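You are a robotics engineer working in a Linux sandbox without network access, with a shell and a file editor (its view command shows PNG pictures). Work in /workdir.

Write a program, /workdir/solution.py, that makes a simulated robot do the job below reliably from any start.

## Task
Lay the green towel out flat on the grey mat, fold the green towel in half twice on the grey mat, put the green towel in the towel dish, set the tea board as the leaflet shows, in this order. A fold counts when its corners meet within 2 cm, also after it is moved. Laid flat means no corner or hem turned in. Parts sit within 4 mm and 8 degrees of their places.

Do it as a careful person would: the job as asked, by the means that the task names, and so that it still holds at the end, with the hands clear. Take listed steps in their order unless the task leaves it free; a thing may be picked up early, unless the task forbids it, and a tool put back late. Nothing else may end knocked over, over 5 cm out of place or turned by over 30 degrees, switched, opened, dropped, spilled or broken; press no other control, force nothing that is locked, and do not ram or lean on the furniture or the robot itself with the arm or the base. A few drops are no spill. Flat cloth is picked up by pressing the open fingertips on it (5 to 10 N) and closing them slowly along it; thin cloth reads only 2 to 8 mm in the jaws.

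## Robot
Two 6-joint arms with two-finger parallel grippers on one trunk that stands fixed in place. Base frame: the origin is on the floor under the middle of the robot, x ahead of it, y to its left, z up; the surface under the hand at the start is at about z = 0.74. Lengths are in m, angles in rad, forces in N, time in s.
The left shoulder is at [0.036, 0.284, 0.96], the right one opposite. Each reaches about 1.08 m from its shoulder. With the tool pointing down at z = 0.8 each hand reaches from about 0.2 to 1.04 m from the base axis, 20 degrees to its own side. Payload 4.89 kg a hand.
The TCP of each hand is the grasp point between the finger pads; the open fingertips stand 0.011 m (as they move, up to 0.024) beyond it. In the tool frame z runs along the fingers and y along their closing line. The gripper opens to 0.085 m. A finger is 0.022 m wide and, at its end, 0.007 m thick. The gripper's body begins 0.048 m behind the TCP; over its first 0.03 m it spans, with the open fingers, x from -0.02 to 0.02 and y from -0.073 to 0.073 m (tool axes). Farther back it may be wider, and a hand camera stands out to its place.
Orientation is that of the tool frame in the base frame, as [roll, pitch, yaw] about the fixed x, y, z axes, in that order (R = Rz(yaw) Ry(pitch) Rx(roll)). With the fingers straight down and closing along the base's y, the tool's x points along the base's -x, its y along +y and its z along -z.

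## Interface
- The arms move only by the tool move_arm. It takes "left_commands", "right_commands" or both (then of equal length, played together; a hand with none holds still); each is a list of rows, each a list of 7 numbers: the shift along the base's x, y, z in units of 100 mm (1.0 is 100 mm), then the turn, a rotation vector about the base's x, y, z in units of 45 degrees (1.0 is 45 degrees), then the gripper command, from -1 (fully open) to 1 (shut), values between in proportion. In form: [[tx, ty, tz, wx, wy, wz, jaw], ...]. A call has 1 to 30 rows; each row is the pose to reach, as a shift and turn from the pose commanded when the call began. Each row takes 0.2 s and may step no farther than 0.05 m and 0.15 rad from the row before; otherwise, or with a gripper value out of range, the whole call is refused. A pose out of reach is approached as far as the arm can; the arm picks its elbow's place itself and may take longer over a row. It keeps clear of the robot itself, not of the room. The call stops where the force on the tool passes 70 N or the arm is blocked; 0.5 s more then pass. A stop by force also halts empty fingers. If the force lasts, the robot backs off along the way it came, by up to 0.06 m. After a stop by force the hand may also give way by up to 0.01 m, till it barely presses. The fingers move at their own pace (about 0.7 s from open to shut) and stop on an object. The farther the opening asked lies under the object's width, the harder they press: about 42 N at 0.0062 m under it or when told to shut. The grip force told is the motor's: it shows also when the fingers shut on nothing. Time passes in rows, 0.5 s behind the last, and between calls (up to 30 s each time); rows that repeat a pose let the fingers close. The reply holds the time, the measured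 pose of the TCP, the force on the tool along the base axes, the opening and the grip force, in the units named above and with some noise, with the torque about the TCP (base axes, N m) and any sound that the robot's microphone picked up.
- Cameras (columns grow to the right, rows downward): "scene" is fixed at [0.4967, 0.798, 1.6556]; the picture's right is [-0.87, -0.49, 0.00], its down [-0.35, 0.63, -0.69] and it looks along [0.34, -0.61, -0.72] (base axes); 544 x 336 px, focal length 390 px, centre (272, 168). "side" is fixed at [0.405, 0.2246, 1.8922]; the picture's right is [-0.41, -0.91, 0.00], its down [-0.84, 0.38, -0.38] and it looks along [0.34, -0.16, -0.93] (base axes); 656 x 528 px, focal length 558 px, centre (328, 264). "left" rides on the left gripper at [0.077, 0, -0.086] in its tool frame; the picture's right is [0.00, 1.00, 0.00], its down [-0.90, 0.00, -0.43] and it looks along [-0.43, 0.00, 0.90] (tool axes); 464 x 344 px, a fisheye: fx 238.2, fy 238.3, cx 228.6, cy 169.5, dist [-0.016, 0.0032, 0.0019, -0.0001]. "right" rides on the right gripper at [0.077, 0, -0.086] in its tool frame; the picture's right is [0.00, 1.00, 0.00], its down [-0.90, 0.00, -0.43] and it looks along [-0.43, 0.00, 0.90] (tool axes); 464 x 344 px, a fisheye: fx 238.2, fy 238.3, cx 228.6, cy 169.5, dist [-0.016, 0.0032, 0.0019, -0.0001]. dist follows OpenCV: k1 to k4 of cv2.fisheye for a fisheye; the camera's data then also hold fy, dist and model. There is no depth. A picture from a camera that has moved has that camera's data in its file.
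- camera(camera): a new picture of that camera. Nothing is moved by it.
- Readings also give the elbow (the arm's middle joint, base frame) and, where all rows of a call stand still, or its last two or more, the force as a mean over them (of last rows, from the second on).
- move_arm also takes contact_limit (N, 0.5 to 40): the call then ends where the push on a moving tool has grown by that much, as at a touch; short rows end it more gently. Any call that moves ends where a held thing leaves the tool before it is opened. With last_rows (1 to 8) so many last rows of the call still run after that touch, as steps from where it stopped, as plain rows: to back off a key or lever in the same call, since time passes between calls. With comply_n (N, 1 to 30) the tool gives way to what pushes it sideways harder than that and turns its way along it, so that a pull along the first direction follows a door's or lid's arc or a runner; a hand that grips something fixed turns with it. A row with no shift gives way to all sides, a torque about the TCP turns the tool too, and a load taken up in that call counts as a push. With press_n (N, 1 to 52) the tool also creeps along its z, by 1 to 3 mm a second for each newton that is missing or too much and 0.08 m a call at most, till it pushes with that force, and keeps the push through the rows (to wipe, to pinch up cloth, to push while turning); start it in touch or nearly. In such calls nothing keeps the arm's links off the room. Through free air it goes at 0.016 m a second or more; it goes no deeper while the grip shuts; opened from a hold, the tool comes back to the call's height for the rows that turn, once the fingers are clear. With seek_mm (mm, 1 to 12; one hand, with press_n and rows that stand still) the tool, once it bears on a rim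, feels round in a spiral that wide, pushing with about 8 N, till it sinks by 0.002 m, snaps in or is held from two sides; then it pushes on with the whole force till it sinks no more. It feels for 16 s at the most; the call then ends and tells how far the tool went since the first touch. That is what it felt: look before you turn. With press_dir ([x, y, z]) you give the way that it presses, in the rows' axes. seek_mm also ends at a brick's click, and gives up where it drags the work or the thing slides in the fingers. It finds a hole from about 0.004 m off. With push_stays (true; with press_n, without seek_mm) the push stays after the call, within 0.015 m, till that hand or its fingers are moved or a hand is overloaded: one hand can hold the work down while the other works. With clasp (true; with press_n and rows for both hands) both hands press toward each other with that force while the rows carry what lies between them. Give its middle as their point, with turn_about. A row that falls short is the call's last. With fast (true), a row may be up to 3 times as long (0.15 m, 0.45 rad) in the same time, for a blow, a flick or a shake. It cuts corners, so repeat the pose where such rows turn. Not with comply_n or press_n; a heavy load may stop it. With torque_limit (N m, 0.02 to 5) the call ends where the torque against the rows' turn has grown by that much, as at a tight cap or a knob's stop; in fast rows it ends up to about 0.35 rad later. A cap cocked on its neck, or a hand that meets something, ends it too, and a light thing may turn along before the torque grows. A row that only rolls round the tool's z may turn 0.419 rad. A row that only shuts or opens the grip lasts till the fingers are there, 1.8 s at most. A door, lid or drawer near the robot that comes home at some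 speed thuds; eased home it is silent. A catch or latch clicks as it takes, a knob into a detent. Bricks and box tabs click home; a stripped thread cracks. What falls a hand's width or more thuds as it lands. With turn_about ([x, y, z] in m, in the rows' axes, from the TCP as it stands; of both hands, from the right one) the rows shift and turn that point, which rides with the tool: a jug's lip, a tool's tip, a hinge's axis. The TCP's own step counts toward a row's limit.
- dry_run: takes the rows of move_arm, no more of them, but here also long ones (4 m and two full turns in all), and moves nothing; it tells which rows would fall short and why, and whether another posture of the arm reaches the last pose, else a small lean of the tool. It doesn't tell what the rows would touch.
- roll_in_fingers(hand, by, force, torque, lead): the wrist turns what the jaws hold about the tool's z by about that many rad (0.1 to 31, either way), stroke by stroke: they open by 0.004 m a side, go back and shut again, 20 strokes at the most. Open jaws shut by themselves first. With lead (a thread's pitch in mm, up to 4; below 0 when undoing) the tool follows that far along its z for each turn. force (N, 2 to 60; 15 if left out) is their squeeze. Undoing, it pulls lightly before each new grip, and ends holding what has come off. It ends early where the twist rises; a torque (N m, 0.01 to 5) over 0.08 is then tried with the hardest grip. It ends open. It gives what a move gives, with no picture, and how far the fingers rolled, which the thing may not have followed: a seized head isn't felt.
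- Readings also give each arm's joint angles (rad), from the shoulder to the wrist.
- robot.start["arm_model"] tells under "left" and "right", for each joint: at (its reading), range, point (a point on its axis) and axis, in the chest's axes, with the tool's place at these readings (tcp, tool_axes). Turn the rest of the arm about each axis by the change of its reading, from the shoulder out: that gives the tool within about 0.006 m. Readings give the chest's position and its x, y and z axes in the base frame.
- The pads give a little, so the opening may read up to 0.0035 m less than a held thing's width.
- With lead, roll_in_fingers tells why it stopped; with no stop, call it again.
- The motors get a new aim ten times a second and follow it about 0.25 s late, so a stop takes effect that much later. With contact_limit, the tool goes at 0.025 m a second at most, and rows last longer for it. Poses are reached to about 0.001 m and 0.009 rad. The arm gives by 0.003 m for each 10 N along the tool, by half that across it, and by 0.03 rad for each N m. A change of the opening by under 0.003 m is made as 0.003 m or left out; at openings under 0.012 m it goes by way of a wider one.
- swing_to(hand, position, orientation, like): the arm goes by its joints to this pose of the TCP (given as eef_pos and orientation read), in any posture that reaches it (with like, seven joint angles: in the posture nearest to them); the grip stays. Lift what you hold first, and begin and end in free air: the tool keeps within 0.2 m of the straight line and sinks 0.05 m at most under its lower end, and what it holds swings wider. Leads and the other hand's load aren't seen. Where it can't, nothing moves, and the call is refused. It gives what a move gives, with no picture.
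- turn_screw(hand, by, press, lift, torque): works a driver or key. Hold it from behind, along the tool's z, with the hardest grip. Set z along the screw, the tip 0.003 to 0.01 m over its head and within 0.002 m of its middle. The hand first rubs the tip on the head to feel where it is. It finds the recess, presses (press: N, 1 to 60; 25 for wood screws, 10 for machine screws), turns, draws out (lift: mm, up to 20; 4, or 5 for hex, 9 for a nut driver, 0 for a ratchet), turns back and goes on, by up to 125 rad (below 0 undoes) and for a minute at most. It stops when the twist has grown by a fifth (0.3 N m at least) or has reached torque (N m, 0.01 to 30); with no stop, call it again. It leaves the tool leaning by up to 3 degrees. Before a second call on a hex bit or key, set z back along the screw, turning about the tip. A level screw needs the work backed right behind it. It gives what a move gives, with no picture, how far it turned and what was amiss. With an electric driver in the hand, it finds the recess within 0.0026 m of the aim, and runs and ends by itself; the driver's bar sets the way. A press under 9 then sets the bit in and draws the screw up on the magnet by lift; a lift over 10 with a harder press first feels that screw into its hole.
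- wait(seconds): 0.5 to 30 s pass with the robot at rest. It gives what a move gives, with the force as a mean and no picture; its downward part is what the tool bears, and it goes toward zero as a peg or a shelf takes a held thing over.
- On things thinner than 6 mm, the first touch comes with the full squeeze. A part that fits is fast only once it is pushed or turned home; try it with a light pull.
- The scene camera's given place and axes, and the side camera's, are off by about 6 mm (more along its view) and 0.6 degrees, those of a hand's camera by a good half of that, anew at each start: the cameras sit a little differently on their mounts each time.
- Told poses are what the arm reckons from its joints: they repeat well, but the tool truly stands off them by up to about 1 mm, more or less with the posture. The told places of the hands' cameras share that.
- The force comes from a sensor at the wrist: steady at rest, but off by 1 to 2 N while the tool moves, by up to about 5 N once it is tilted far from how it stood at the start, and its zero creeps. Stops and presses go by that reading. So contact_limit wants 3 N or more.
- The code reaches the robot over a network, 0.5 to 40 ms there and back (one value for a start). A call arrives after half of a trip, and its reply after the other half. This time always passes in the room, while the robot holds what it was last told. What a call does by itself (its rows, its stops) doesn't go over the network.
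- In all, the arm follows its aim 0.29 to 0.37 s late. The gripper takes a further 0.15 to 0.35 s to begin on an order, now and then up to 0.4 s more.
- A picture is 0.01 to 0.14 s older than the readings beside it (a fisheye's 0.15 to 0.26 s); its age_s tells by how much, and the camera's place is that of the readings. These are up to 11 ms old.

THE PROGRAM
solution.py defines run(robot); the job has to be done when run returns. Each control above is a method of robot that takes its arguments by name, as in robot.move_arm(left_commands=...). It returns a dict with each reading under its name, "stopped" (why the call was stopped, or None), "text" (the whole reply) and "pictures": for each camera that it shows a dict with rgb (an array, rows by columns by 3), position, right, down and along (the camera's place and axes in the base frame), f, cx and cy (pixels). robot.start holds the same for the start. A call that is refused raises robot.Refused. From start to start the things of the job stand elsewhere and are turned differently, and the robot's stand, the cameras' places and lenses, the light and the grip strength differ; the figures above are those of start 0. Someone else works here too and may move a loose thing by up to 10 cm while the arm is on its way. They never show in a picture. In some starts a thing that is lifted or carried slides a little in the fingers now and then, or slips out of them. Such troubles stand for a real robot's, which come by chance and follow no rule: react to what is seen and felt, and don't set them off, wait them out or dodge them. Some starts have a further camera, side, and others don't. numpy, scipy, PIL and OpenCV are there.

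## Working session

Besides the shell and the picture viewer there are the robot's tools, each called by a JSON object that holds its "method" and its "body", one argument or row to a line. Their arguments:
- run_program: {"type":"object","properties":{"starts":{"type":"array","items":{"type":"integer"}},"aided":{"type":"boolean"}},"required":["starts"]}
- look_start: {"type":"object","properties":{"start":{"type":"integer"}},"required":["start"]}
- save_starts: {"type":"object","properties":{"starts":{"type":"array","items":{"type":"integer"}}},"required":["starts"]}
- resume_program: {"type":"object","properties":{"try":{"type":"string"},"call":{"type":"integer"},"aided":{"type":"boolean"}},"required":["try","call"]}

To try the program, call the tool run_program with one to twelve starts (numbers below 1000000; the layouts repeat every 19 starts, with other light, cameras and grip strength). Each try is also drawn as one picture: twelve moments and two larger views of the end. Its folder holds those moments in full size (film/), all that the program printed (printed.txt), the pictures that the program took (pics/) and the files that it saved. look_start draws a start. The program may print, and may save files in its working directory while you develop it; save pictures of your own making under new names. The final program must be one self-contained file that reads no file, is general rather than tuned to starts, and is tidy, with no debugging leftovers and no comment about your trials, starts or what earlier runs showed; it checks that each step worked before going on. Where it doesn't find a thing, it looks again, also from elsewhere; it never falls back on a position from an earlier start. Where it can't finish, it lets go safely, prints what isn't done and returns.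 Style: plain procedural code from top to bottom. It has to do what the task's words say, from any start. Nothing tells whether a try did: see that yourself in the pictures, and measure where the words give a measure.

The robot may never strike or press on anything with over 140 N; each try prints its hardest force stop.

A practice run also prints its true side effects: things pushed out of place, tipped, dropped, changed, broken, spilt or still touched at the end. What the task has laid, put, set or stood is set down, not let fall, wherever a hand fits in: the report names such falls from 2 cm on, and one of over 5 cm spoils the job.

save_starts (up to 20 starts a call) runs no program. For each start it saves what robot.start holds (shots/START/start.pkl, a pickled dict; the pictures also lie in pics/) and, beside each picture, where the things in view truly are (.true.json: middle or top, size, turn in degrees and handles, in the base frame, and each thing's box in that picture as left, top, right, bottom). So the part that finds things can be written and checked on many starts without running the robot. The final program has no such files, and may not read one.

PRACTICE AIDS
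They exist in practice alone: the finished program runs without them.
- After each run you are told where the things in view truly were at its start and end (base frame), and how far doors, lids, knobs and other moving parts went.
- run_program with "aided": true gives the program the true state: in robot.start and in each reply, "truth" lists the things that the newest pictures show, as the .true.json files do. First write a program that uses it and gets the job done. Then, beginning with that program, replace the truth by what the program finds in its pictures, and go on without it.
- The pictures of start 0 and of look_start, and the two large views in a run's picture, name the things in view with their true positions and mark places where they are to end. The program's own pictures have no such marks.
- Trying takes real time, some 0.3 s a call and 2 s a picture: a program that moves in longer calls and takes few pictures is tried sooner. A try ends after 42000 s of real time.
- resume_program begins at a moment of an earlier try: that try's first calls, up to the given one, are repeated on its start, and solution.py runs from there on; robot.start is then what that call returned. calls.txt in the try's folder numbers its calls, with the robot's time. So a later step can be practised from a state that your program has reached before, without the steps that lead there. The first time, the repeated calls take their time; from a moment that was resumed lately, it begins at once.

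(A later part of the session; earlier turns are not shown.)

```bash
cd /workdir && cat all.sh mk.sh && wc -l dev/lib.py dev/see.py dev/tsee.py dev/fl.py dev/f5.py dev/tea.py dev/main.py dev/dbg.py && cat dev/lib.py
```

```text
#!/bin/bash
cd /workdir; ./mk.sh dev/tsee.py dev/fl.py dev/f5.py dev/tea.py dev/main.py "$@"
#!/bin/bash
cd /workdir; cat dev/lib.py dev/see.py dev/dbg.py "$@" > solution.py; python3 -m py_compile solution.py
  292 dev/lib.py
  248 dev/see.py
   86 dev/tsee.py
  381 dev/fl.py
  163 dev/f5.py
  239 dev/tea.py
   37 dev/main.py
   44 dev/dbg.py
 1490 total
import contextlib
import re

import numpy as np
import cv2
from scipy import ndimage, optimize
from scipy.spatial.transform import Rotation as Rot

HANDS = ("left", "right")
DOWN = np.diag([-1.0, 1.0, -1.0])
UP = np.array([0.0, 0.0, 1.0])
TOP = 0.741
MAT = 0.42
DISH = 0.205
TOWEL = 0.317
BOARD = (0.176, 0.138)
TABLE = 0.74
BOARD_TOP = 0.756
S = {}


class Trouble(Exception):
    """A step did not go as it should."""


def V(*a):
    return np.array(a, float)


def flat(a):
    return V(np.cos(a), np.sin(a), 0)


def lifted(p, z=0.0):
    return V(p[0], p[1], z)


def angle(v):
    return np.arctan2(v[1], v[0])


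def wrap(a):
    return (a + np.pi) % (2 * np.pi) - np.pi


def unit(v):
    v = np.asarray(v, float)
    return v / (np.linalg.norm(v) + 1e-12)


def turn(axis, angle):
    return Rot.from_rotvec(unit(axis) * angle).as_matrix()


def tool(yaw=0.0, lean=0.0, toward=0.0):
    """Fingers down, turned by yaw, then leaned so that they point toward that heading."""
    return turn([np.sin(toward), -np.cos(toward), 0], lean) @ turn([0, 0, 1], yaw) @ DOWN


def begin(robot):
    S.update(robot=robot, now=robot.start, laden=False, handled=False, jaw={}, fix={h: np.zeros(6) for h in HANDS})
    for h in HANDS:
        w = robot.start[h + "_gripper_width"]
        S["jaw"][h] = 0.0 if w < 0.015 else w


def pose(h):
    r = S["now"]
    return np.array(r[h + "_eef_pos"]), Rot.from_euler("xyz", r[h + "_orientation"]).as_matrix()


def note(r):
    S["now"] = r
    return r


def rows_for(h, path):
    p0, R0 = pose(h)
    return [[*((p - p0) / 0.1), *(Rot.from_matrix(R @ R0.T).as_rotvec() / (np.pi / 4)),
             float(np.clip(1 - 2 * w / 0.085, -1, 1))] for p, R, w in path]


def between(h, a, b, t, twist=0.0):
    rv = Rot.from_matrix(b[1] @ a[1].T).as_rotvec()
    return (a[0] + (b[0] - a[0]) * t, Rot.from_rotvec(rv * t).as_matrix() @ a[1] @ turn([0, 0, 1], twist * t),
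            a[2] + (b[2] - a[2]) * t)


def unwinding(h, a, b):
    """The whole turn about the tool's z, if any, that keeps the last joint off its stop between two poses."""
    rolls = [links(h, *between(h, a, b, t)[:2])["roll"] for t in np.linspace(0, 1, 9)]
    return np.unwrap(rolls)[-1] - rolls[-1]


def move(left=None, right=None, step=0.045, spin=0.14, hold=0, **opts):
    """Each hand gets a list of waypoints (p, R, opening); None entries keep the last."""
    goals = {h: g for h, g in (("left", left), ("right", right)) if g is not None}
    goals = {h: (g if isinstance(g, list) else [g]) for h, g in goals.items()}
    last = {h: (*pose(h), S["jaw"][h]) for h in goals}
    paths = {h: [] for h in goals}
    for k in range(max(map(len, goals.values()))):
        nxt, twist, n = {}, {}, 1
        for h, g in goals.items():
            w = tuple(g[min(k, len(g) - 1)]) + (None,) * 3
            nxt[h] = tuple(last[h][i] if w[i] is None else w[i] for i in range(3))
            twist[h] = unwinding(h, last[h], nxt[h])
            turned = between(h, last[h], nxt[h], 0.01, twist[h])[1] @ last[h][1].T
            n = max(n, np.linalg.norm(nxt[h][0] - last[h][0]) / step, 100 * Rot.from_matrix(turned).magnitude() / spin)
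        n = int(np.ceil(n))
        for h in goals:
            paths[h] += [between(h, last[h], nxt[h], t, twist[h]) for t in np.arange(1, n + 1) / n]
        last = nxt
    for h in goals:
        paths[h] += [paths[h][-1]] * hold
    for h in goals:
        for p, R, _ in paths[h]:
            if not feasible(h, p, R, -0.003):
                log("INFEASIBLE", h, p.round(3), {k: np.round(v, 3).tolist() for k, v in links(h, p, R).items() if k not in ("elbow", "across")})
                raise Trouble("a place is out of the " + h + " arm's reach")
    for first in range(0, len(paths[h]), 30):
        rows = {h: paths[h][first:first + 30] for h in goals}
        try:
            r = note(S["robot"].move_arm(**{h + "_commands": rows_for(h, rows[h]) for h in goals}, **opts))
        except S["robot"].Refused as refusal:
            raise Trouble(str(refusal))
        why = r["stopped"] or ""
        row = re.search(r"row (\d+)", why)
        last = (int(row[1]) if row else len(rows[h])) - 1
        S["jaw"].update({h: rows[h][last][2] for h in goals})
        if S["laden"] and not squeezes("right"):
            say("LOST")
            raise Trouble("a thing slipped out of the fingers")
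        if "left the tool" in why:
            say("flicker")
            return move(**{h: paths[h][first + last:] for h in goals}, step=step, spin=spin, **opts)
        if why and "contact_limit" in opts:
            break
        if why or "out of reach" in r["text"]:
            say("STOPPED")
            raise Trouble(why or "an arm fell short")
    return r


def go(h, *way, **opts):
    return move(**{h: list(way)}, **opts)


def shot(h, name=""):
    return corrected(S["robot"].camera(camera=h)["pictures"][h], S["fix"][h])


def axes(pic):
    return np.array([pic["right"], pic["down"], pic["along"]], float)


def project(pic, P):
    q = (np.asarray(P, float) - pic["position"]) @ axes(pic).T
    if "dist" not in pic:
        return q[..., :2] / np.maximum(q[..., 2:], 1e-6) * pic["f"] + [pic["cx"], pic["cy"]]
    r = np.hypot(q[..., 0], q[..., 1]) + 1e-12
    t = np.arctan2(r, q[..., 2])
    d = t * (1 + sum(k * t ** (2 * i + 2) for i, k in enumerate(pic["dist"]))) / r
    return q[..., :2] * d[..., None] * [pic["f"], pic["fy"]] + [pic["cx"], pic["cy"]]


def rays(pic, uv):
    m = (np.asarray(uv, float) - [pic["cx"], pic["cy"]]) / [pic["f"], pic.get("fy", pic["f"])]
    if "dist" not in pic:
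        q = np.concatenate([m, np.ones_like(m[..., :1])], -1)
    else:
        d = np.linalg.norm(m, axis=-1, keepdims=True) + 1e-12
        t = d
        for _ in range(5):
            t = d / (1 + sum(k * t ** (2 * i + 2) for i, k in enumerate(pic["dist"])))
        q = np.concatenate([m / d * np.sin(t), np.cos(t)], -1)
    q = q @ axes(pic)
    return q / np.linalg.norm(q, axis=-1, keepdims=True)


def on_plane(pic, uv, z):
    d = rays(pic, uv)
    return pic["position"] + d * ((z - pic["position"][2]) / d[..., 2:])


def links(h, p, R):
    """Elbow, forearm end and wrist centre for a tool pose, the reach to spare and the last joint's turn."""
    model = S["robot"].start["arm_model"][h]
    base = np.array(model["point"][0]) + S["robot"].start["chest position"]
    side = 1.0 if h == "right" else -1.0
    wrist = p - 0.242 * R[:, 2]
    d = wrist - base
    a = np.arctan2(d[1], d[0]) - side * np.arcsin(min(1.0, 0.134 / np.hypot(d[0], d[1])))
    out, across = np.array([np.cos(a), np.sin(a), 0]), np.array([-np.sin(a), np.cos(a), 0])
    u = unit(np.cross(R[:, 2], across))
    end = wrist - 0.1 * u - side * 0.134 * across
    r, z = (end - base) @ out, (end - base)[2]
    far = np.hypot(r, z)
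    rise = np.arctan2(z, r) + np.arccos(np.clip((far ** 2 + 0.425 ** 2 - 0.392 ** 2) / (0.85 * far), -1, 1))
    elbow = base + 0.425 * (np.cos(rise) * out + [0, 0, np.sin(rise)])
    bend = np.arctan2(u[2], u @ out) - np.arctan2((end - elbow)[2], (end - elbow) @ out)
    return dict(elbow=elbow, end=end, wrist=wrist, across=side * across, spare=0.817 - far, bend=bend,
                roll=np.arctan2(-R[:, 1] @ u, -R[:, 0] @ u), skew=abs(R[:, 2] @ across))


def feasible(h, p, R, spare=0.015):
    k = links(h, p, R)
    clear = all(k[j][2] > 0.872 - max(0, 0.565 - k[j][0]) for j in ("end", "wrist"))
    return clear and k["spare"] > spare and k["skew"] < 0.93 and abs(k["roll"]) < 3.03 and k["bend"] < 3.12 - 3 * spare


def width(h):
    return S["now"][h + "_gripper_width"]


def squeezes(h):
    return S["now"][h + "_finger_force"] > 4


def heading(h, p):
    """The direction in which the arm stretches to reach p."""
    base = np.array(S["robot"].start["arm_model"][h]["point"][0]) + S["robot"].start["chest position"]
    d = (p - base)[:2]
    return angle(d) + (1 if h == "left" else -1) * np.arcsin(0.134 / np.linalg.norm(d))


def point(head, lean, roll=0.0):
    """Fingers leaned from straight down toward a heading, then rolled about their own line."""
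    return tool(head, lean, head) @ turn(UP, roll)


def upright(h, p, yaw, level=0.62, spare=0.016, least=0.0):
    """Fingers down and turned by yaw; leaned only as far as the reach needs, up to level about their closing line."""
    out = flat(heading(h, p))
    side = flat(yaw) * (1 if flat(yaw) @ out > 0 else -1)
    for k in np.arange(least, 1.2, 0.02):
        R = turn(np.cross(out, UP), max(0, k - level)) @ tool(yaw, min(k, level), angle(side))
        if links(h, over(p, R, 0.0), R)["spare"] > spare:
            break
    return R


def tip_length(opening):
    """How far the fingertips stand beyond the TCP."""
    return 0.024 - 0.05715 * (1 - np.sqrt(1 - ((opening / 2 - 0.0054) / 0.05715) ** 2))


def fingertips(h):
    p, R = pose(h)
    return p + R[:, 2] * tip_length(min(width(h), 0.085))


def over(p, R, opening):
    """The TCP's place at which the lowest point between the fingertips is at p."""
    return p - R[:, 2] * tip_length(opening) - R[:, 0] * 0.011 * np.clip(-R[2, 0] * 10, -1, 1)


def resting(p, R, opening=0.0):
    """The waypoint that brings the lower fingertip to p's height."""
    return over(p + UP * abs(R[2, 1]) * (opening / 2 + 0.007), R, opening), R, opening


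def tips(h, p, yaw, opening=0.0, **leaning):
    """The waypoint that brings the fingertips to p, as upright as the reach allows."""
    return resting(p, upright(h, p, yaw, **leaning), opening)


def drawn_in(h, p, spare=0.005):
    """The waypoint at p with the tool's present axes, drawn in as far as the reach needs."""
    while links(h, p, pose(h)[1])["spare"] < spare:
        p = p - 0.004 * flat(heading(h, p))
    return (p,)


def at_height(h, z, spare=0.005):
    return drawn_in(h, lifted(pose(h)[0], z), spare)


def aside(h):
    """The waypoint that takes a hand outward, away from the other one."""
    p, R = pose(h)
    ways = [drawn_in(h, p + [0, shift if h == "left" else -shift, 0.02]) for shift in (0.1, 0.06, 0.03)]
    return next((way for way in ways if feasible(h, way[0], R, 0)), (p,))


def above(h, z):
    return at_height(h, max(pose(h)[0][2], z))


def wrench(h):
    """The force on the tool, and the torque about the middle between the fingertips."""
    force, torque = (V(*S["now"][h + key]) for key in ("_wrist_force", "_torque"))
    return force, torque - np.cross(fingertips(h) - pose(h)[0], force)
```

```bash
cd /workdir && cat dev/f5.py
```

```text
def folded(rim, size, slack, bluntness):
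    """The corners of the towel's outline, which has that size and sharp corners if its layers lie on each other."""
    if rim is None:
        raise Trouble("the towel is not where it was laid")
    corners, sides, blunt = measure(rim)
    log("FOLDED", sides.round(3), "blunt %.3f" % blunt, corners.mean(0).round(3))
    if abs(sides - size).sum() > slack or blunt > bluntness:
        raise Trouble("the corners of the folded towel do not meet")
    return corners


def fold_one(corners):
    """Both hands lift the towel by its middle line and lay it down doubled, with the crease toward the robot."""
    ends = {"right": (corners[0] + corners[1]) / 2, "left": (corners[2] + corners[3]) / 2}
    across, least = unit(ends["left"] - ends["right"]), {"left": 0.0, "right": 0.55}
    ends = {h: ends[h] + 0.016 * k * across for h, k in zip(HANDS, (-1, 1))}
    for attempt in range(3):
        pinch({h: grip(h, ends[h], np.cross(across, UP), angle(-across), least[h], 0.012) for h in HANDS if not holds(h)}, 0.04, 7 + attempt, 0.012)
        if all(map(holds, HANDS)):
            break
    else:
        raise Trouble("the towel's middle line could not be pinched")
    half = np.linalg.norm(ends["left"] - ends["right"]) / 2

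    def both(way, opening=0.0):
        return {h: [tips(h, V(S["mat"][0] + x, S["lane"] + k * half, TOP + z), -np.pi / 2, opening, least=least[h]) for x, z in way]
                for h, k in zip(HANDS, (1, -1))}

    move(**both([(-0.038, 0.12), (0.0, 0.175), (0.035, 0.17)]), step=0.03, hold=4)
    snap("left", "hung")
    move(**both([(0.035, 0.152), (0.015, 0.138), (-0.06, 0.13), (-0.115, 0.075), (-0.16, 0.025), (-0.178, 0.008)]), step=0.025, hold=1)
    snap("left", "placed")
    move(**both([(-0.178, 0.009)], 0.02), hold=3)
    move(**both([(-0.19, 0.012)], 0.04), hold=2)
    snap("left", "opened")
    withdraw()


def bare_margin(corners):
    """The upper layer is drawn toward the crease until a strip of the lower one is bare. Gives the middle of the lower hem."""
    across = unit(corners[3] + corners[2] - corners[1] - corners[0])
    ahead = np.cross(across, UP)
    hem, crease = (corners[1] + corners[2]) / 2, (corners[0] + corners[3]) / 2
    for attempt in range(4):
        view = turn(UP, angle(ahead) + 0.6) @ tool(np.pi, 0.45, np.pi)
        go("left", above("left", 0.84), (lifted(hem, TOP + 0.08) - 0.02 * ahead, view, 0.085), (lifted(hem, TOP + 0.04) - 0.02 * ahead,), hold=2)
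        end, bare = hem_lines(shot("left", "margin"), hem, ahead)
        hem = hem + end * ahead
        if bare > 0.016:
            break
        if bare > 0.008 - 0.0002 * attempt:
            return hem
        go("left", above("left", 0.84))
        tug(crease + 0.028 * ahead, min(bare - 0.0115, -0.0055) * ahead, force=7 + attempt, opening=0.07)
    raise Trouble("the lower layer's hem could not be bared")


def fold_two(corners, hem):
    """The hands pinch the middle of the crease and of the lower hem, and turn the hanging towel by a quarter.

    They draw it over the table's edge, which combs its layers together, back onto the mat.
    """
    across = unit(corners[3] + corners[2] - corners[1] - corners[0])
    ahead = np.cross(across, UP)
    R = tool(angle(ahead), -0.5, angle(ahead))
    go("left", resting(lifted(hem, TOP + 0.14) + 0.02 * ahead, tool(angle(ahead), -0.25, angle(ahead)), 0.085), resting(lifted(hem, TOP + 0.03), R, 0.085), hold=2)
    ends = {"left": hem + (hem_lines(shot("left", "hem"), hem, ahead)[0] - 0.0015) * ahead, "right": (corners[0] + corners[3]) / 2 + 0.011 * ahead}
    go("left", (lifted(hem, TOP + 0.14) + 0.02 * ahead + 0.03 * across, tool(angle(ahead), -0.25, angle(ahead)), 0.04))
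    go("right", resting(lifted(ends["right"], TOP + 0.075) - 0.03 * ahead - 0.1 * across, grip("right", ends["right"], across, angle(ahead), spare=0.014)[2], 0.04))
    stand({"right": grip("right", ends["right"], across, angle(ahead), spare=0.014)}, 0.04, height=0.05)
    for hands in (HANDS, ["left"], ["left"], ["left"]):
        stand({"left": (ends["left"], across, R)}, 0.04)
        move(**{h: (None,) for h in hands}, hold=2, **pressing(7))
        snap("left", "stood")
        gather(hands, 0.04, lift=0.006)
        if holds("left"):
            break
        ends["left"] = ends["left"] - 0.0015 * ahead
    move(**{h: above(h, pose(h)[0][2] + 0.024) for h in HANDS})
    snap("left", "lifted")
    if not all(map(holds, HANDS)):
        raise Trouble("the folded towel's middle line could not be pinched")
    half, middle = np.linalg.norm(ends["left"] - ends["right"]) / 2 - 0.001, (ends["left"] + ends["right"]) / 2

    def both(way, opening=0.0):
        return {"left": [resting(lifted(p, TOP + z) + half * flat(yaw), tool(yaw, -0.5, yaw), opening) for p, z, yaw in way],
                "right": [tips("right", lifted(p, TOP + z) - half * flat(yaw), yaw, opening) for p, z, yaw in way]}

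    def at(*way):
        return [(V(S["mat"][0] + x, S["edge"] + 0.012 + half, 0), z, np.pi / 2) for x, z in way]

    goal = at((-0.13, 0))[0][0]
    move(**both([(middle + (goal - middle) * shift, z, angle(ahead) * (1 - t) + np.pi / 2 * t) for shift, z, t in
                 ((0.15, 0.07, 0), (0.8, 0.12, 0.15), (1, 0.17, 0.4), (1, 0.175, 0.7), (1, 0.175, 1))]), step=0.03, spin=0.1)
    if not all(map(holds, HANDS)):
        raise Trouble("the towel slipped out of the fingers")
    move(**both(at((-0.29, 0.17), (-0.3, 0.1))), step=0.04, hold=2)
    snap("left", "hung")
    move(**both(at((-0.19, 0.095), (-0.115, 0.055), (-0.065, 0.018), (-0.05, 0.008))), step=0.025, hold=1)
    snap("left", "placed")
    move(**both(at((-0.04, 0.01)), 0.024), hold=4)
    withdraw()


def locate_dish():
    """The dish's middle and its axes, as the left hand sees them."""
    for x, y, z in ((0, -0.3, 0.28), (-0.05, -0.25, 0.35), (-0.05, -0.1, 0.4)):
        go("left", (on_mat(x, y, z), tool(0, 0.3, -0.2), 0.085), hold=2)
        found = find_dish(shot("left", "dishlook"), on_mat(x + 0.05, y))
        if found:
            S["dish"] = found[0], turn(UP, found[1])
            return
    raise Trouble("the towel dish was not found")


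def carry(corners):
    """The left hand gathers the closed corner of the folded towel and draws it over the rim into the dish, all layers trailing."""
    inward = unit(corners[3] - corners[1])
    start = corners[1] + 0.016 * inward
    pinch({"left": grip("left", start, np.cross(UP, inward), angle(inward))}, 0.072, lift=0.004)
    snap("left", "lifted")
    if not holds("left"):
        raise Trouble("the folded towel could not be pinched")
    dish, frame = S["dish"]
    goal, yaw = dish + frame @ [0.068, -0.068, 0], angle(frame @ [-1, 1, 0])
    way = [tips("left", lifted(start + (goal - start) * t, TOP + z), yaw, level=0.75, spare=0.008) for t, z in ((0.04, 0.03), (0.12, 0.05), (0.45, 0.055), (0.8, 0.04), (0.92, 0.025), (1, 0.009))]
    for w in way[:3], way[3:]:
        go("left", *w, step=0.012, hold=1)
        snap("left", "carried")
    go("left", (None, None, 0.035), hold=4)
    withdraw(["left"])
    go("left", (lifted(dish, 0.94) + [-0.04, 0.04, 0], tool(0, 0.35, -0.3), 0.085), hold=2)
    corners = folded(outline(shot("left", "dish"), dish, TOP + 0.008, 0.2), TOWEL / 2, 0.021, 0.02)
    if abs((corners - dish) @ frame).max() > DISH / 2 + 0.005:
        raise Trouble("the towel does not lie inside the dish")
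    probe(corners, "cornerdish")


def probe(corners, name):
    out = unit(corners[3] - corners[1])
    go("left", above("left", 0.86))
    for lean, back, z in ((0.45, 0.03, 0.05), (0.05, 0.08, 0.06)):
        R = turn(UP, angle(out)) @ tool(np.pi, lean, np.pi)
        if not feasible("left", lifted(corners[3], TOP + 0.1) - back * out, R, 0.005): continue
        go("left", (lifted(corners[3], TOP + 0.1) - back * out, R, 0.085), (lifted(corners[3], TOP + z) - back * out,), hold=2)
        p = shot("left", name); log("   probe", name, corners.round(4).tolist())
    go("left", above("left", 0.86))


def put_towel_away():
    """Lays the towel out, folds it twice and puts it in the dish."""
    pick_up()
    take_diagonal()
    lay_triangle()
    take_apex()
    lay_sheet()
    fold_one(walk_on())
    hem = bare_margin(folded(survey("one"), (TOWEL / 2, TOWEL), 0.013, 0.012))
    fold_two(box(survey("staggered")), hem)
    locate_dish()
    corners = folded(survey("two"), TOWEL / 2, 0.017, 0.02)
    probe(corners, "cornermat")
    carry(corners)
```

```bash
cd /workdir && cat dev/fl.py
```

```text
def on_mat(x, y, z=0.0):
    """A place given from the mat's middle, with its height over the mat."""
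    return S["mat"] + [x, y, TOP + z]


def survey(name=""):
    """The towel's outline as the left hand sees it from over the mat."""
    for y in (0, -0.05):
        go("left", above("left", 0.86), (on_mat(-0.11, y, 0.35), point(0, 0.1), 0.085), hold=2)
        rim = outline(shot("left", name), S["mat"])
        if rim is not None:
            return rim
    raise Trouble("the green towel does not lie on the mat")


def parking(h):
    """The waypoints that take a hand out of the other one's way."""
    return [above(h, 0.86), (on_mat(-0.3, 0.15, 0.38), point(-0.1, 0.5)) if h == "left" else (on_mat(-0.27, -0.42, 0.22), point(0.7, 0.3))]


def locate_mat():
    """Finds the mat, and learns from its edges how both hand cameras sit on their mounts."""
    S["fix"] = {h: np.zeros(6) for h in HANDS}
    move(left=above("left", 1.09), right=above("right", 1.12))
    for y in (0.35, 0.1, 0.6):
        go("left", (V(0.72, y, 1.09), point(0, 0.12), 0.085), hold=2)
        pics = [shot("left", "cal")]
        found = find_mat(pics[0], V(0.8, y))
        if found:
            break
    else:
        raise Trouble("the grey mat was not found")
    S["mat"] = found[0]
    for x, y, spin in ((-0.04, 0.05, -1.5), (-0.12, 0.1, 0.0), (-0.12, -0.1, 0.0), (-0.04, -0.05, 1.5)):
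        go("left", (on_mat(x, y, 0.22), tool(spin)), hold=3)
        pics.append(shot("left", "cal"))
    S["fix"]["left"], S["mat"], yaw = calibrate(pics, *found, 0.05)
    go("left", *parking("left"))
    pics = []
    for x, y, z, spin in ((-0.17, -0.16, 0.33, 0.7), (-0.14, -0.15, 0.2, 2.2), (-0.1, -0.2, 0.2, -0.8)):
        go("right", tips("right", on_mat(x, y, z), spin, 0.085, level=0), hold=2)
        pics.append(shot("right", "cal"))
    S["fix"]["right"] = calibrate(pics, S["mat"], yaw, 0.002)[0]
    board = find_board(pics[-1], on_mat(-0.1, -0.3))
    S["edge"] = S["mat"][1] - MAT / 2 + 0.015
    if board:
        S["edge"] = max(S["edge"], board[0][1] + abs(V(np.sin(board[1]), np.cos(board[1]))) @ BOARD / 2 + 0.03)
    S["front"], S["side"] = S["mat"][0] - 0.243, S["mat"][1] - 0.68
    S["lane"] = max(min(S["mat"][1] - 0.03, 0.4), S["edge"] - 0.008 + TOWEL / 2)


def pressing(force):
    return dict(press_n=force, press_dir=[0, 0, -1])


def stand(jobs, opening, force=7, height=0.08):
    """The open fingertips are set down and levelled till both press. A job is their middle, closing direction and the tool's axes."""
    rise = dict.fromkeys(jobs, 0.0)

    def aim(h, height=0.0):
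        middle, out, R = jobs[h]
        R = turn(np.cross(UP, out), rise[h] / (opening + 0.007)) @ R
        behind = lifted(R[:, 2]) * max(0, height - 0.01) / R[2, 2]
        return over(lifted(middle, TOP + height) + behind, R, opening), R, opening

    move(**{h: [aim(h, height), aim(h, 0.025)] for h in jobs}, hold=3)
    free = {h: wrench(h) for h in jobs}
    move(**{h: [aim(h, 0.01), aim(h, 0.003)] for h in jobs}, contact_limit=6)
    for _ in range(6):
        move(**{h: (None, aim(h)[1]) for h in jobs}, hold=3, **pressing(force))
        push = {h: (wrench(h)[0] - free[h][0])[2] for h in jobs}
        share = {h: (free[h][1] - wrench(h)[1]) @ np.cross(UP, jobs[h][1]) / max(2, push[h]) / (opening / 2 + 0.0035) for h in jobs}
        log("   share", *["%s %.2f F%.1f rise%.1f z%.4f lean%.2f" % (h[0], share[h], push[h], rise[h] * 1000, fingertips(h)[2], np.arccos(-pose(h)[1][2, 2])) for h in jobs])
        if all(push[h] > 0.65 * force and abs(share[h]) < 0.55 for h in jobs):
            break
        for h in jobs:
            rise[h] -= 0.0006 * np.clip(share[h], -1, 1) * (push[h] > 0.5 * force)


def gather(hands, opening, force=7, lift=0.03, advance=None):
    """The fingertips close slowly while they press, at first advancing, and lift the ridge of cloth that rises between them."""
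    move(**{h: [(pose(h)[0] + (advance[h] * min(1, (opening - w) / 0.02) if advance else 0), None, w)
                for w in np.linspace(opening, 0, int(opening / 0.004) + 1)[1:]] for h in hands}, hold=2, **pressing(force))
    move(**{h: above(h, pose(h)[0][2] + lift) for h in hands})
    log("RESULT", {h[0]: width(h) for h in hands})


def pinch(jobs, opening, force=7, lift=0.03):
    stand(jobs, opening, force)
    gather(list(jobs), opening, force, lift)


def grip(h, middle, out, yaw, least=0.0, spare=0.02):
    """A job for pinch, with the fingers as upright as the reach allows; at its limit they are turned a little, to stay level."""
    toward = np.sign(np.sin(2 * (heading(h, middle) - yaw)))
    for skew in np.arange(0, 0.55, 0.05):
        R = upright(h, lifted(middle, TOP), yaw + toward * skew, spare=spare, least=least)
        if abs(R[2, 1]) < 1e-6:
            break
    return middle, turn(UP, toward * skew) @ out, R


def holds(h):
    return S["jaw"][h] == 0 and width(h) > 0.0005


def over_heap(h, place):
    """The tool's axes for a pinch at that place. The right hand leans so that its forearm stays over this table."""
    if h == "left":
        return upright(h, place, heading(h, place), spare=0.03, least=0.1)
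    lean = 0.15
    while lean < 0.5 and links(h, place, point(-1.1, lean))["end"][1] < S["side"] + 0.02:
        lean += 0.03
    R = point(-1.1, lean)
    while lean < 0.7 and not feasible(h, over(place, R, 0.04), R, 0.03):
        lean += 0.03
        R = point(-0.6, lean)
    return R


def lift_heap(h):
    """The hand pinches the towel well inside its rim, if it lies on that hand's part of the table."""
    place, half = (on_mat(0, -0.08), 0.33) if h == "left" else (on_mat(0.1, -0.55), 0.25)
    go(h, above(h, 1.1), (lifted(place, 1.1) + [-0.1, 0.06, 0], tool(0, 0.25), 0.085), hold=2)
    for attempt in range(9):
        mask = towel_mask(shot(h, "heap"), place, half, TOP + 0.01)
        depth = ndimage.distance_transform_edt(mask) if mask is not None else np.zeros((1, 1))
        inner = np.argwhere(depth > min(30 + 3 * attempt, max(20, depth.max() - 3)))[:, ::-1] * 0.001 + place[:2] - half
        inner = inner[inner[:, 0] > S["front"] + 0.02]
        if not len(inner):
            break
        found = lifted(inner[np.argmin(np.linalg.norm(inner - S["mat"][:2], axis=1) if h == "left" else inner @ flat(-0.45)[:2])], TOP)
        moved, place, R = np.linalg.norm(found - place), found, over_heap(h, found)
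        log("heap", h, found, moved)
        if moved < 0.03 and pose(h)[0][2] < 1.0:
            pinch({h: (place, R[:, 1], R)}, 0.04, lift=0.1)
            if width(h) > 0.0019 - 0.0001 * attempt:
                return True
            go(h, at_height(h, TOP + 0.04), (None, None, 0.04), hold=3)
        go(h, (place - 0.2 * R[:, 2] + [0, 0.01, 0], R, 0.085), hold=2)
    go(h, above(h, 1.1), *parking(h)[1:])
    return False


def pick_up():
    """The hands look for the towel in turn, the left one first once it has been handled. It ends up hanging from the right one."""
    h = next((h for h in (HANDS if S["handled"] else HANDS[::-1]) if lift_heap(h)), None)
    if h is None:
        raise Trouble("the green towel was not found or could not be picked up")
    S["handled"] = True
    if h == "right":
        go("right", above("right", 1.03), (on_mat(-0.01, -0.45, 0.48), point(0.3, 0.9)),
           (on_mat(-0.07, -0.22, 0.62), point(heading("right", on_mat(-0.07, -0.22)), 1.35)))
    else:
        go("left", above("left", 1.15))
        hang_from_left()
        catch_lowest("right", 0.55, 1.7)
        pass_over("right")


def withdraw(hands=HANDS):
    """The open fingers rise slowly off the towel, and the right hand makes way."""
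    move(**{h: above(h, min(pose(h)[0][2], 0.83) + 0.03) for h in hands}, step=0.01)
    move(**{h: above(h, 0.86) for h in hands})
    if "right" in hands:
        go("right", *parking("right"))


def put_down():
    """The hands draw apart and back, and whatever one still holds of the towel is lowered onto the mat."""
    keeper = next((h for h in HANDS if holds(h) and (pose(h)[0][2] > 0.8 or pose(h)[0][0] < S["front"] + 0.03)), None)
    free = [h for h in HANDS if h != keeper]
    move(**{h: (None, None, max(0.05, S["jaw"][h])) for h in free}, hold=3)
    move(**{h: above(h, 0.8) for h in HANDS}, step=0.01)
    if np.linalg.norm((pose("left")[0] - pose("right")[0])[:2]) < 0.35:
        move(**{h: aside(h) for h in HANDS}, step=0.025)
    for h in free:
        go(h, *parking(h))
    if keeper:
        go(keeper, at_height(keeper, max(1.25, pose(keeper)[0][2]), 0.03), *[tips(keeper, on_mat(-0.08, -0.1, z), heading(keeper, S["mat"]), least=0.2) for z in (0.5, 0.03)])
        go(keeper, (None, None, 0.05), hold=3)
        withdraw([keeper])
        go(keeper, *parking(keeper))


def catch_lowest(h, head, lean):
    """The hand takes the lowest tip of the towel that hangs from the other. Gives the length that hung."""
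    other = HANDS[h == "left"]
    for attempt in range(4):
        top, pics = fingertips(other), []
        for swing in (-0.5, 0.0, 0.5):
            go(h, (lifted(top, 1.14) - 0.16 * flat(head + swing), point(head + swing, 1.2), 0.07), hold=2 + 12 * (not pics))
            pics.append(shot(h, "hang"))
        tip = hanging_tip(pics, top)
        if not holds(other) or tip is None and top[2] < 1.37:
            raise Trouble("the towel fell")
        if tip is None:
            go(other, at_height(other, pose(other)[0][2] + 1.35 - top[2]), step=0.03)
            continue
        log("TIP", h[0], tip.round(3), "len %.3f" % (top[2] - tip[2]), *([(tip - S["own"][np.argmin(np.linalg.norm(S["own"] - tip, axis=1))]).round(3), "lowest", S["own"][:, 2].min()] if "own" in S else []))
        change = np.clip(top[2] + 1.11 - tip[2], 1.34, 1.55) - top[2]
        if abs(change) > 0.015:
            go(other, at_height(other, pose(other)[0][2] + change), step=0.03)
            if abs(change) > 0.09:
                continue
            tip = tip + fingertips(other) - top
        aim, slope = tip + 0.008 * UP, lean
        while slope > 1.4 and not feasible(h, aim - 0.1 * unit(point(head, slope)[:, 2] + flat(head)), point(head, slope)):
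            slope -= 0.05
        R = point(head, slope)
        go(h, (aim - 0.1 * unit(R[:, 2] + flat(head)), R), (aim - 0.05 * R[:, 2],), (aim - 0.004 * R[:, 2],))
        go(h, (None, None, 0.0)); say("corner")
        if holds(h):
            return fingertips(other)[2] - tip[2]
        snap(h, "missed")
        go(h, (None, None, 0.07), (aim - 0.13 * flat(head),), hold=2)
    raise Trouble("no corner of the hanging towel could be caught")


def hang_from_left():
    p, R = pose("right")
    high = V(S["mat"][0] - 0.13, 0.6 * S["mat"][1] + 0.01, 1.5)
    move(left=[(lifted(high, 1.3) + [0, 0.04, 0], point(0.0, 1.2, 2.5)), (high, point(0.25, 1.14, 2.85))],
         right=[(p - 0.1 * R[:, 2] - [0, 0.03, 0],), (lifted(high, 1.14) - 0.18 * flat(0.1), point(0.1, 1.2), 0.07)])


def pass_over(keeper):
    """Both hands come level with the towel slack between them, and the other one lets go."""
    apart = max(0.17, 0.8 * np.linalg.norm(pose("left")[0] - pose("right")[0])) * V(0.15, -0.99, 0)
    if keeper == "left":
        p = on_mat(-0.07, -0.06, 0.5)
        move(left=(p, point(-0.3, 1.5, 1.4)), right=(p + apart, point(0.5, 1.2)))
    else:
        p = on_mat(-0.07, -0.24, 0.58)
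        move(left=(p - apart, point(0.0, 1.2, 2.0)), right=(p, point(heading("right", p), 1.35)))
    go(HANDS[keeper == "left"], (None, None, 0.07))
    if keeper == "right":
        p, R = pose("left")
        go("left", (p - 0.1 * R[:, 2],), (on_mat(-0.26, -0.05, 0.4), point(-0.3, 1.2)))


def take_diagonal():
    """Starting from the right hand's hold, the hands take the lowest tip in turn until they hold opposite corners."""
    for _ in range(4):
        catch_lowest("left", -0.3, 2.0)
        pass_over("left")
        hang_from_left()
        if catch_lowest("right", 0.55, 1.7) > 1.17 * TOWEL:
            return
        pass_over("right")
    raise Trouble("the towel did not hang out by a corner")


def cloth_frame(along, normal, bend):
    """The tool's axes when the cloth leaves the jaws along that line, bent by that much from the fingers."""
    t = V(-np.sin(bend), 0, -np.cos(bend))
    return np.c_[along, normal, np.cross(along, normal)] @ np.c_[t, [0, 1, 0], np.cross(t, [0, 1, 0])].T


def lay_triangle():
    """The towel is laid doubled along its diagonal, its free corners away from the robot; the right hand keeps its corner."""
    (pl, Rl), (pr, Rr) = pose("left"), pose("right")
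    span = np.linalg.norm(pl - pr) - 0.01
    along, ahead = flat(1.36), flat(1.36 - np.pi / 2)

    def both(forward, height, pitch, span, rise=0.0):
        p = on_mat(-0.2, -0.22, 0.06 + height) + ahead * forward
        normal = -UP * np.cos(pitch) - ahead * np.sin(pitch)
        return (p + along * span + rise * UP, cloth_frame(-along, -normal, 1.75)), (p, cloth_frame(along, normal, 1.7))

    left, right = both(0.24, 0.26, 0.15, span)
    ways = dict(left=[], right=[])
    for t in (0.25, 0.5, 0.75, 1.0):
        middle = (pl + pr) / 2 * (1 - t) + (left[0] + right[0]) / 2 * t
        half = unit(unit(pl - pr) * (1 - t) + along * t) * span / 2
        ways["left"].append((middle + half, between("left", (pl, Rl, 0), (*left, 0), t)[1]))
        ways["right"].append((middle - half, between("right", (pr, Rr, 0), (*right, 0), t)[1]))
    move(**ways)
    way = [both(*w, span + 0.02, rise) for *w, rise in
           ((0.24, 0.19, 0.35, 0), (0.17, 0.13, 0.55, 0), (0.02, 0.01, 0.85, 0.03), (0, 0, 0.85, 0.04))]
    move(left=[w[0] for w in way], right=[w[1] for w in way], step=0.03); say("triangle")
    p, R = pose("left")
    go("left", (p - 0.03 * along,), (None, None, 0.05), (None,), (None,), (p - 0.05 * R[:, 2] + 0.06 * UP,))


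def take_apex():
    """The left hand pinches the upper one of the triangle's two free corners."""
    for attempt in range(3):
        apex = max(vertices(survey("triangle")), key=lambda v: v["p"] @ flat(1.36 - np.pi / 2), default=None)
        if apex is None or not holds("right"):
            break
        hem = -apex["before"]
        inward = np.cross(UP, hem)
        middle = apex["p"] - hem * (0.018 + 0.008 * attempt) + inward * (0.031 + 0.004 * attempt)
        yaw = angle(hem) if hem[1] > -0.3 else angle(-hem)
        pinch({"left": grip("left", middle, inward, yaw)}, 0.04)
        if width("left") > 0.0038:
            raise Trouble("both free corners were pinched at once")
        if holds("left"):
            return
    raise Trouble("the towel's free corner could not be pinched")


def lay_sheet():
    """The towel, held by two neighbouring corners, is set down at its far hem and laid toward the robot.

    The held hem is let go beyond the table's edge, where it hangs out straight; the right hand waits till enough is seen to lie on the mat.
    """
    far = V(S["front"] + TOWEL - 0.04, S["lane"] - TOWEL / 2 + 0.03, TOP)

    def both(back, height, span):
        t = np.clip((0.3 - height) / 0.28, 0, 1)
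        p = far + [-back, 0, height]
        return {"left": (p + [0, span, 0.004 * t], tool(np.pi / 2, 0.35 + 0.3 * t)),
                "right": (p + [0.01 * t, 0, 0], point(0.68, 1.3 - 0.6 * min(1, 1.3 * t), -2.05 + 0.45 * t))}

    def apart():
        return np.linalg.norm((pose("left")[0] - pose("right")[0])[:2])

    move(**{h: [above(h, 1.0), w] for h, w in both(0.05, 0.35, min(TOWEL - 0.06, apart())).items()})
    go("left", (pose("left")[0] + [0, 0.06, 0],), contact_limit=3.5, step=0.02); say("stretched")
    span = apart() - 0.006
    log("span", span, far)
    move(**both(0, 0.325, span), step=0.02, hold=7)
    snap("left", "sheet")
    way = [both(back, height, span) for back, height in ((0.005, 0.295), (0.11, 0.19), (0.21, 0.09), (0.275, 0.04), (0.318, 0.005))]
    move(**{h: [w[h] for w in way] for h in HANDS}, step=0.025); say("laid")
    snap("left", "laid")
    for h in HANDS:
        if h == "right":
            far_corners(survey("spread"))
        go(h, (None, None, 0.04), hold=4)
        go(h, (pose(h)[0] - 0.05 * pose(h)[1][:, 2],), step=0.015)
    go("right", (lifted(pose("right")[0], 0.84) - [0, 0.08, 0],), parking("right")[1])


def far_corners(rim):
    """The right and the left far corner of the towel, which has to lie spread out."""
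    tops = extremes(rim)[1:3]
    if np.linalg.norm(tops[0] - tops[1]) < 0.8 * TOWEL or tops[:, 0].min() < S["front"] + 0.13:
        raise Trouble("the towel did not come down spread out")
    return tops


def walk_on():
    """Tugs at the two far corners in turn draw the towel onto the mat and smooth it. Gives its corners."""
    goals = np.array([V(S["mat"][0] + 0.12, S["lane"] + side * TOWEL / 2, 0) for side in (-1, 1)])
    for _ in range(14):
        rim = survey("walk")
        tops = far_corners(rim)
        lag, drift = (goals - tops)[:, 0], (goals - tops)[:, 1].mean()
        k = lag.argmax()
        if lag[k] < 0.009:
            break
        stroke, side = min(lag[k] + 0.004, np.ptp(lag) + 0.032, 0.065), 2 * k - 1
        way = V(stroke, side * 0.25 * stroke + np.clip(drift, -0.25 * stroke, 0.25 * stroke), 0)
        log("   walk", k, "lag %.3f %.3f" % tuple(lag), "hem %.3f" % np.linalg.norm(tops[0] - tops[1]), way.round(3))
        tug(tops[k] - [0.03, side * 0.043, 0], way)
    corners, sides, blunt = measure(rim)
    log("FLAT", sides.round(3), "blunt %.3f" % blunt, (corners.mean(0) - S["mat"]).round(3), angle(corners[1] - corners[0]).round(2))
    if sides.min() < TOWEL - 0.014 or blunt > 0.014 or abs(corners - S["mat"]).max() > MAT / 2 + 0.008:
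        raise Trouble("the towel does not lie flat on the mat")
    return corners


def tug(start, way, force=11, opening=0.04):
    """The left hand's parted fingertips press on the cloth and slide it along."""
    down = dict(press_n=force, press_dir=[0, 0, -1])
    R = upright("left", lifted(start + way, TOP), 0.0, spare=0.02)
    go("left", *[resting(lifted(start, TOP + z), R, opening) for z in (0.07, 0.015)], hold=1)
    go("left", resting(lifted(start, TOP + 0.003), R, opening), step=0.008)
    go("left", (None,), hold=2, **down)
    go("left", (pose("left")[0] + way,), step=min(0.01, np.linalg.norm(way) / 2.9), hold=1, **down)


def measure(rim):
    """The corners of an outline's rectangle, its two sides, and how far the outline keeps from the worst corner."""
    corners = box(rim)
    return corners, np.linalg.norm(corners[[1, 3]] - corners[0], axis=1), max(np.linalg.norm(rim - c[:2], axis=1).min() for c in corners)
```

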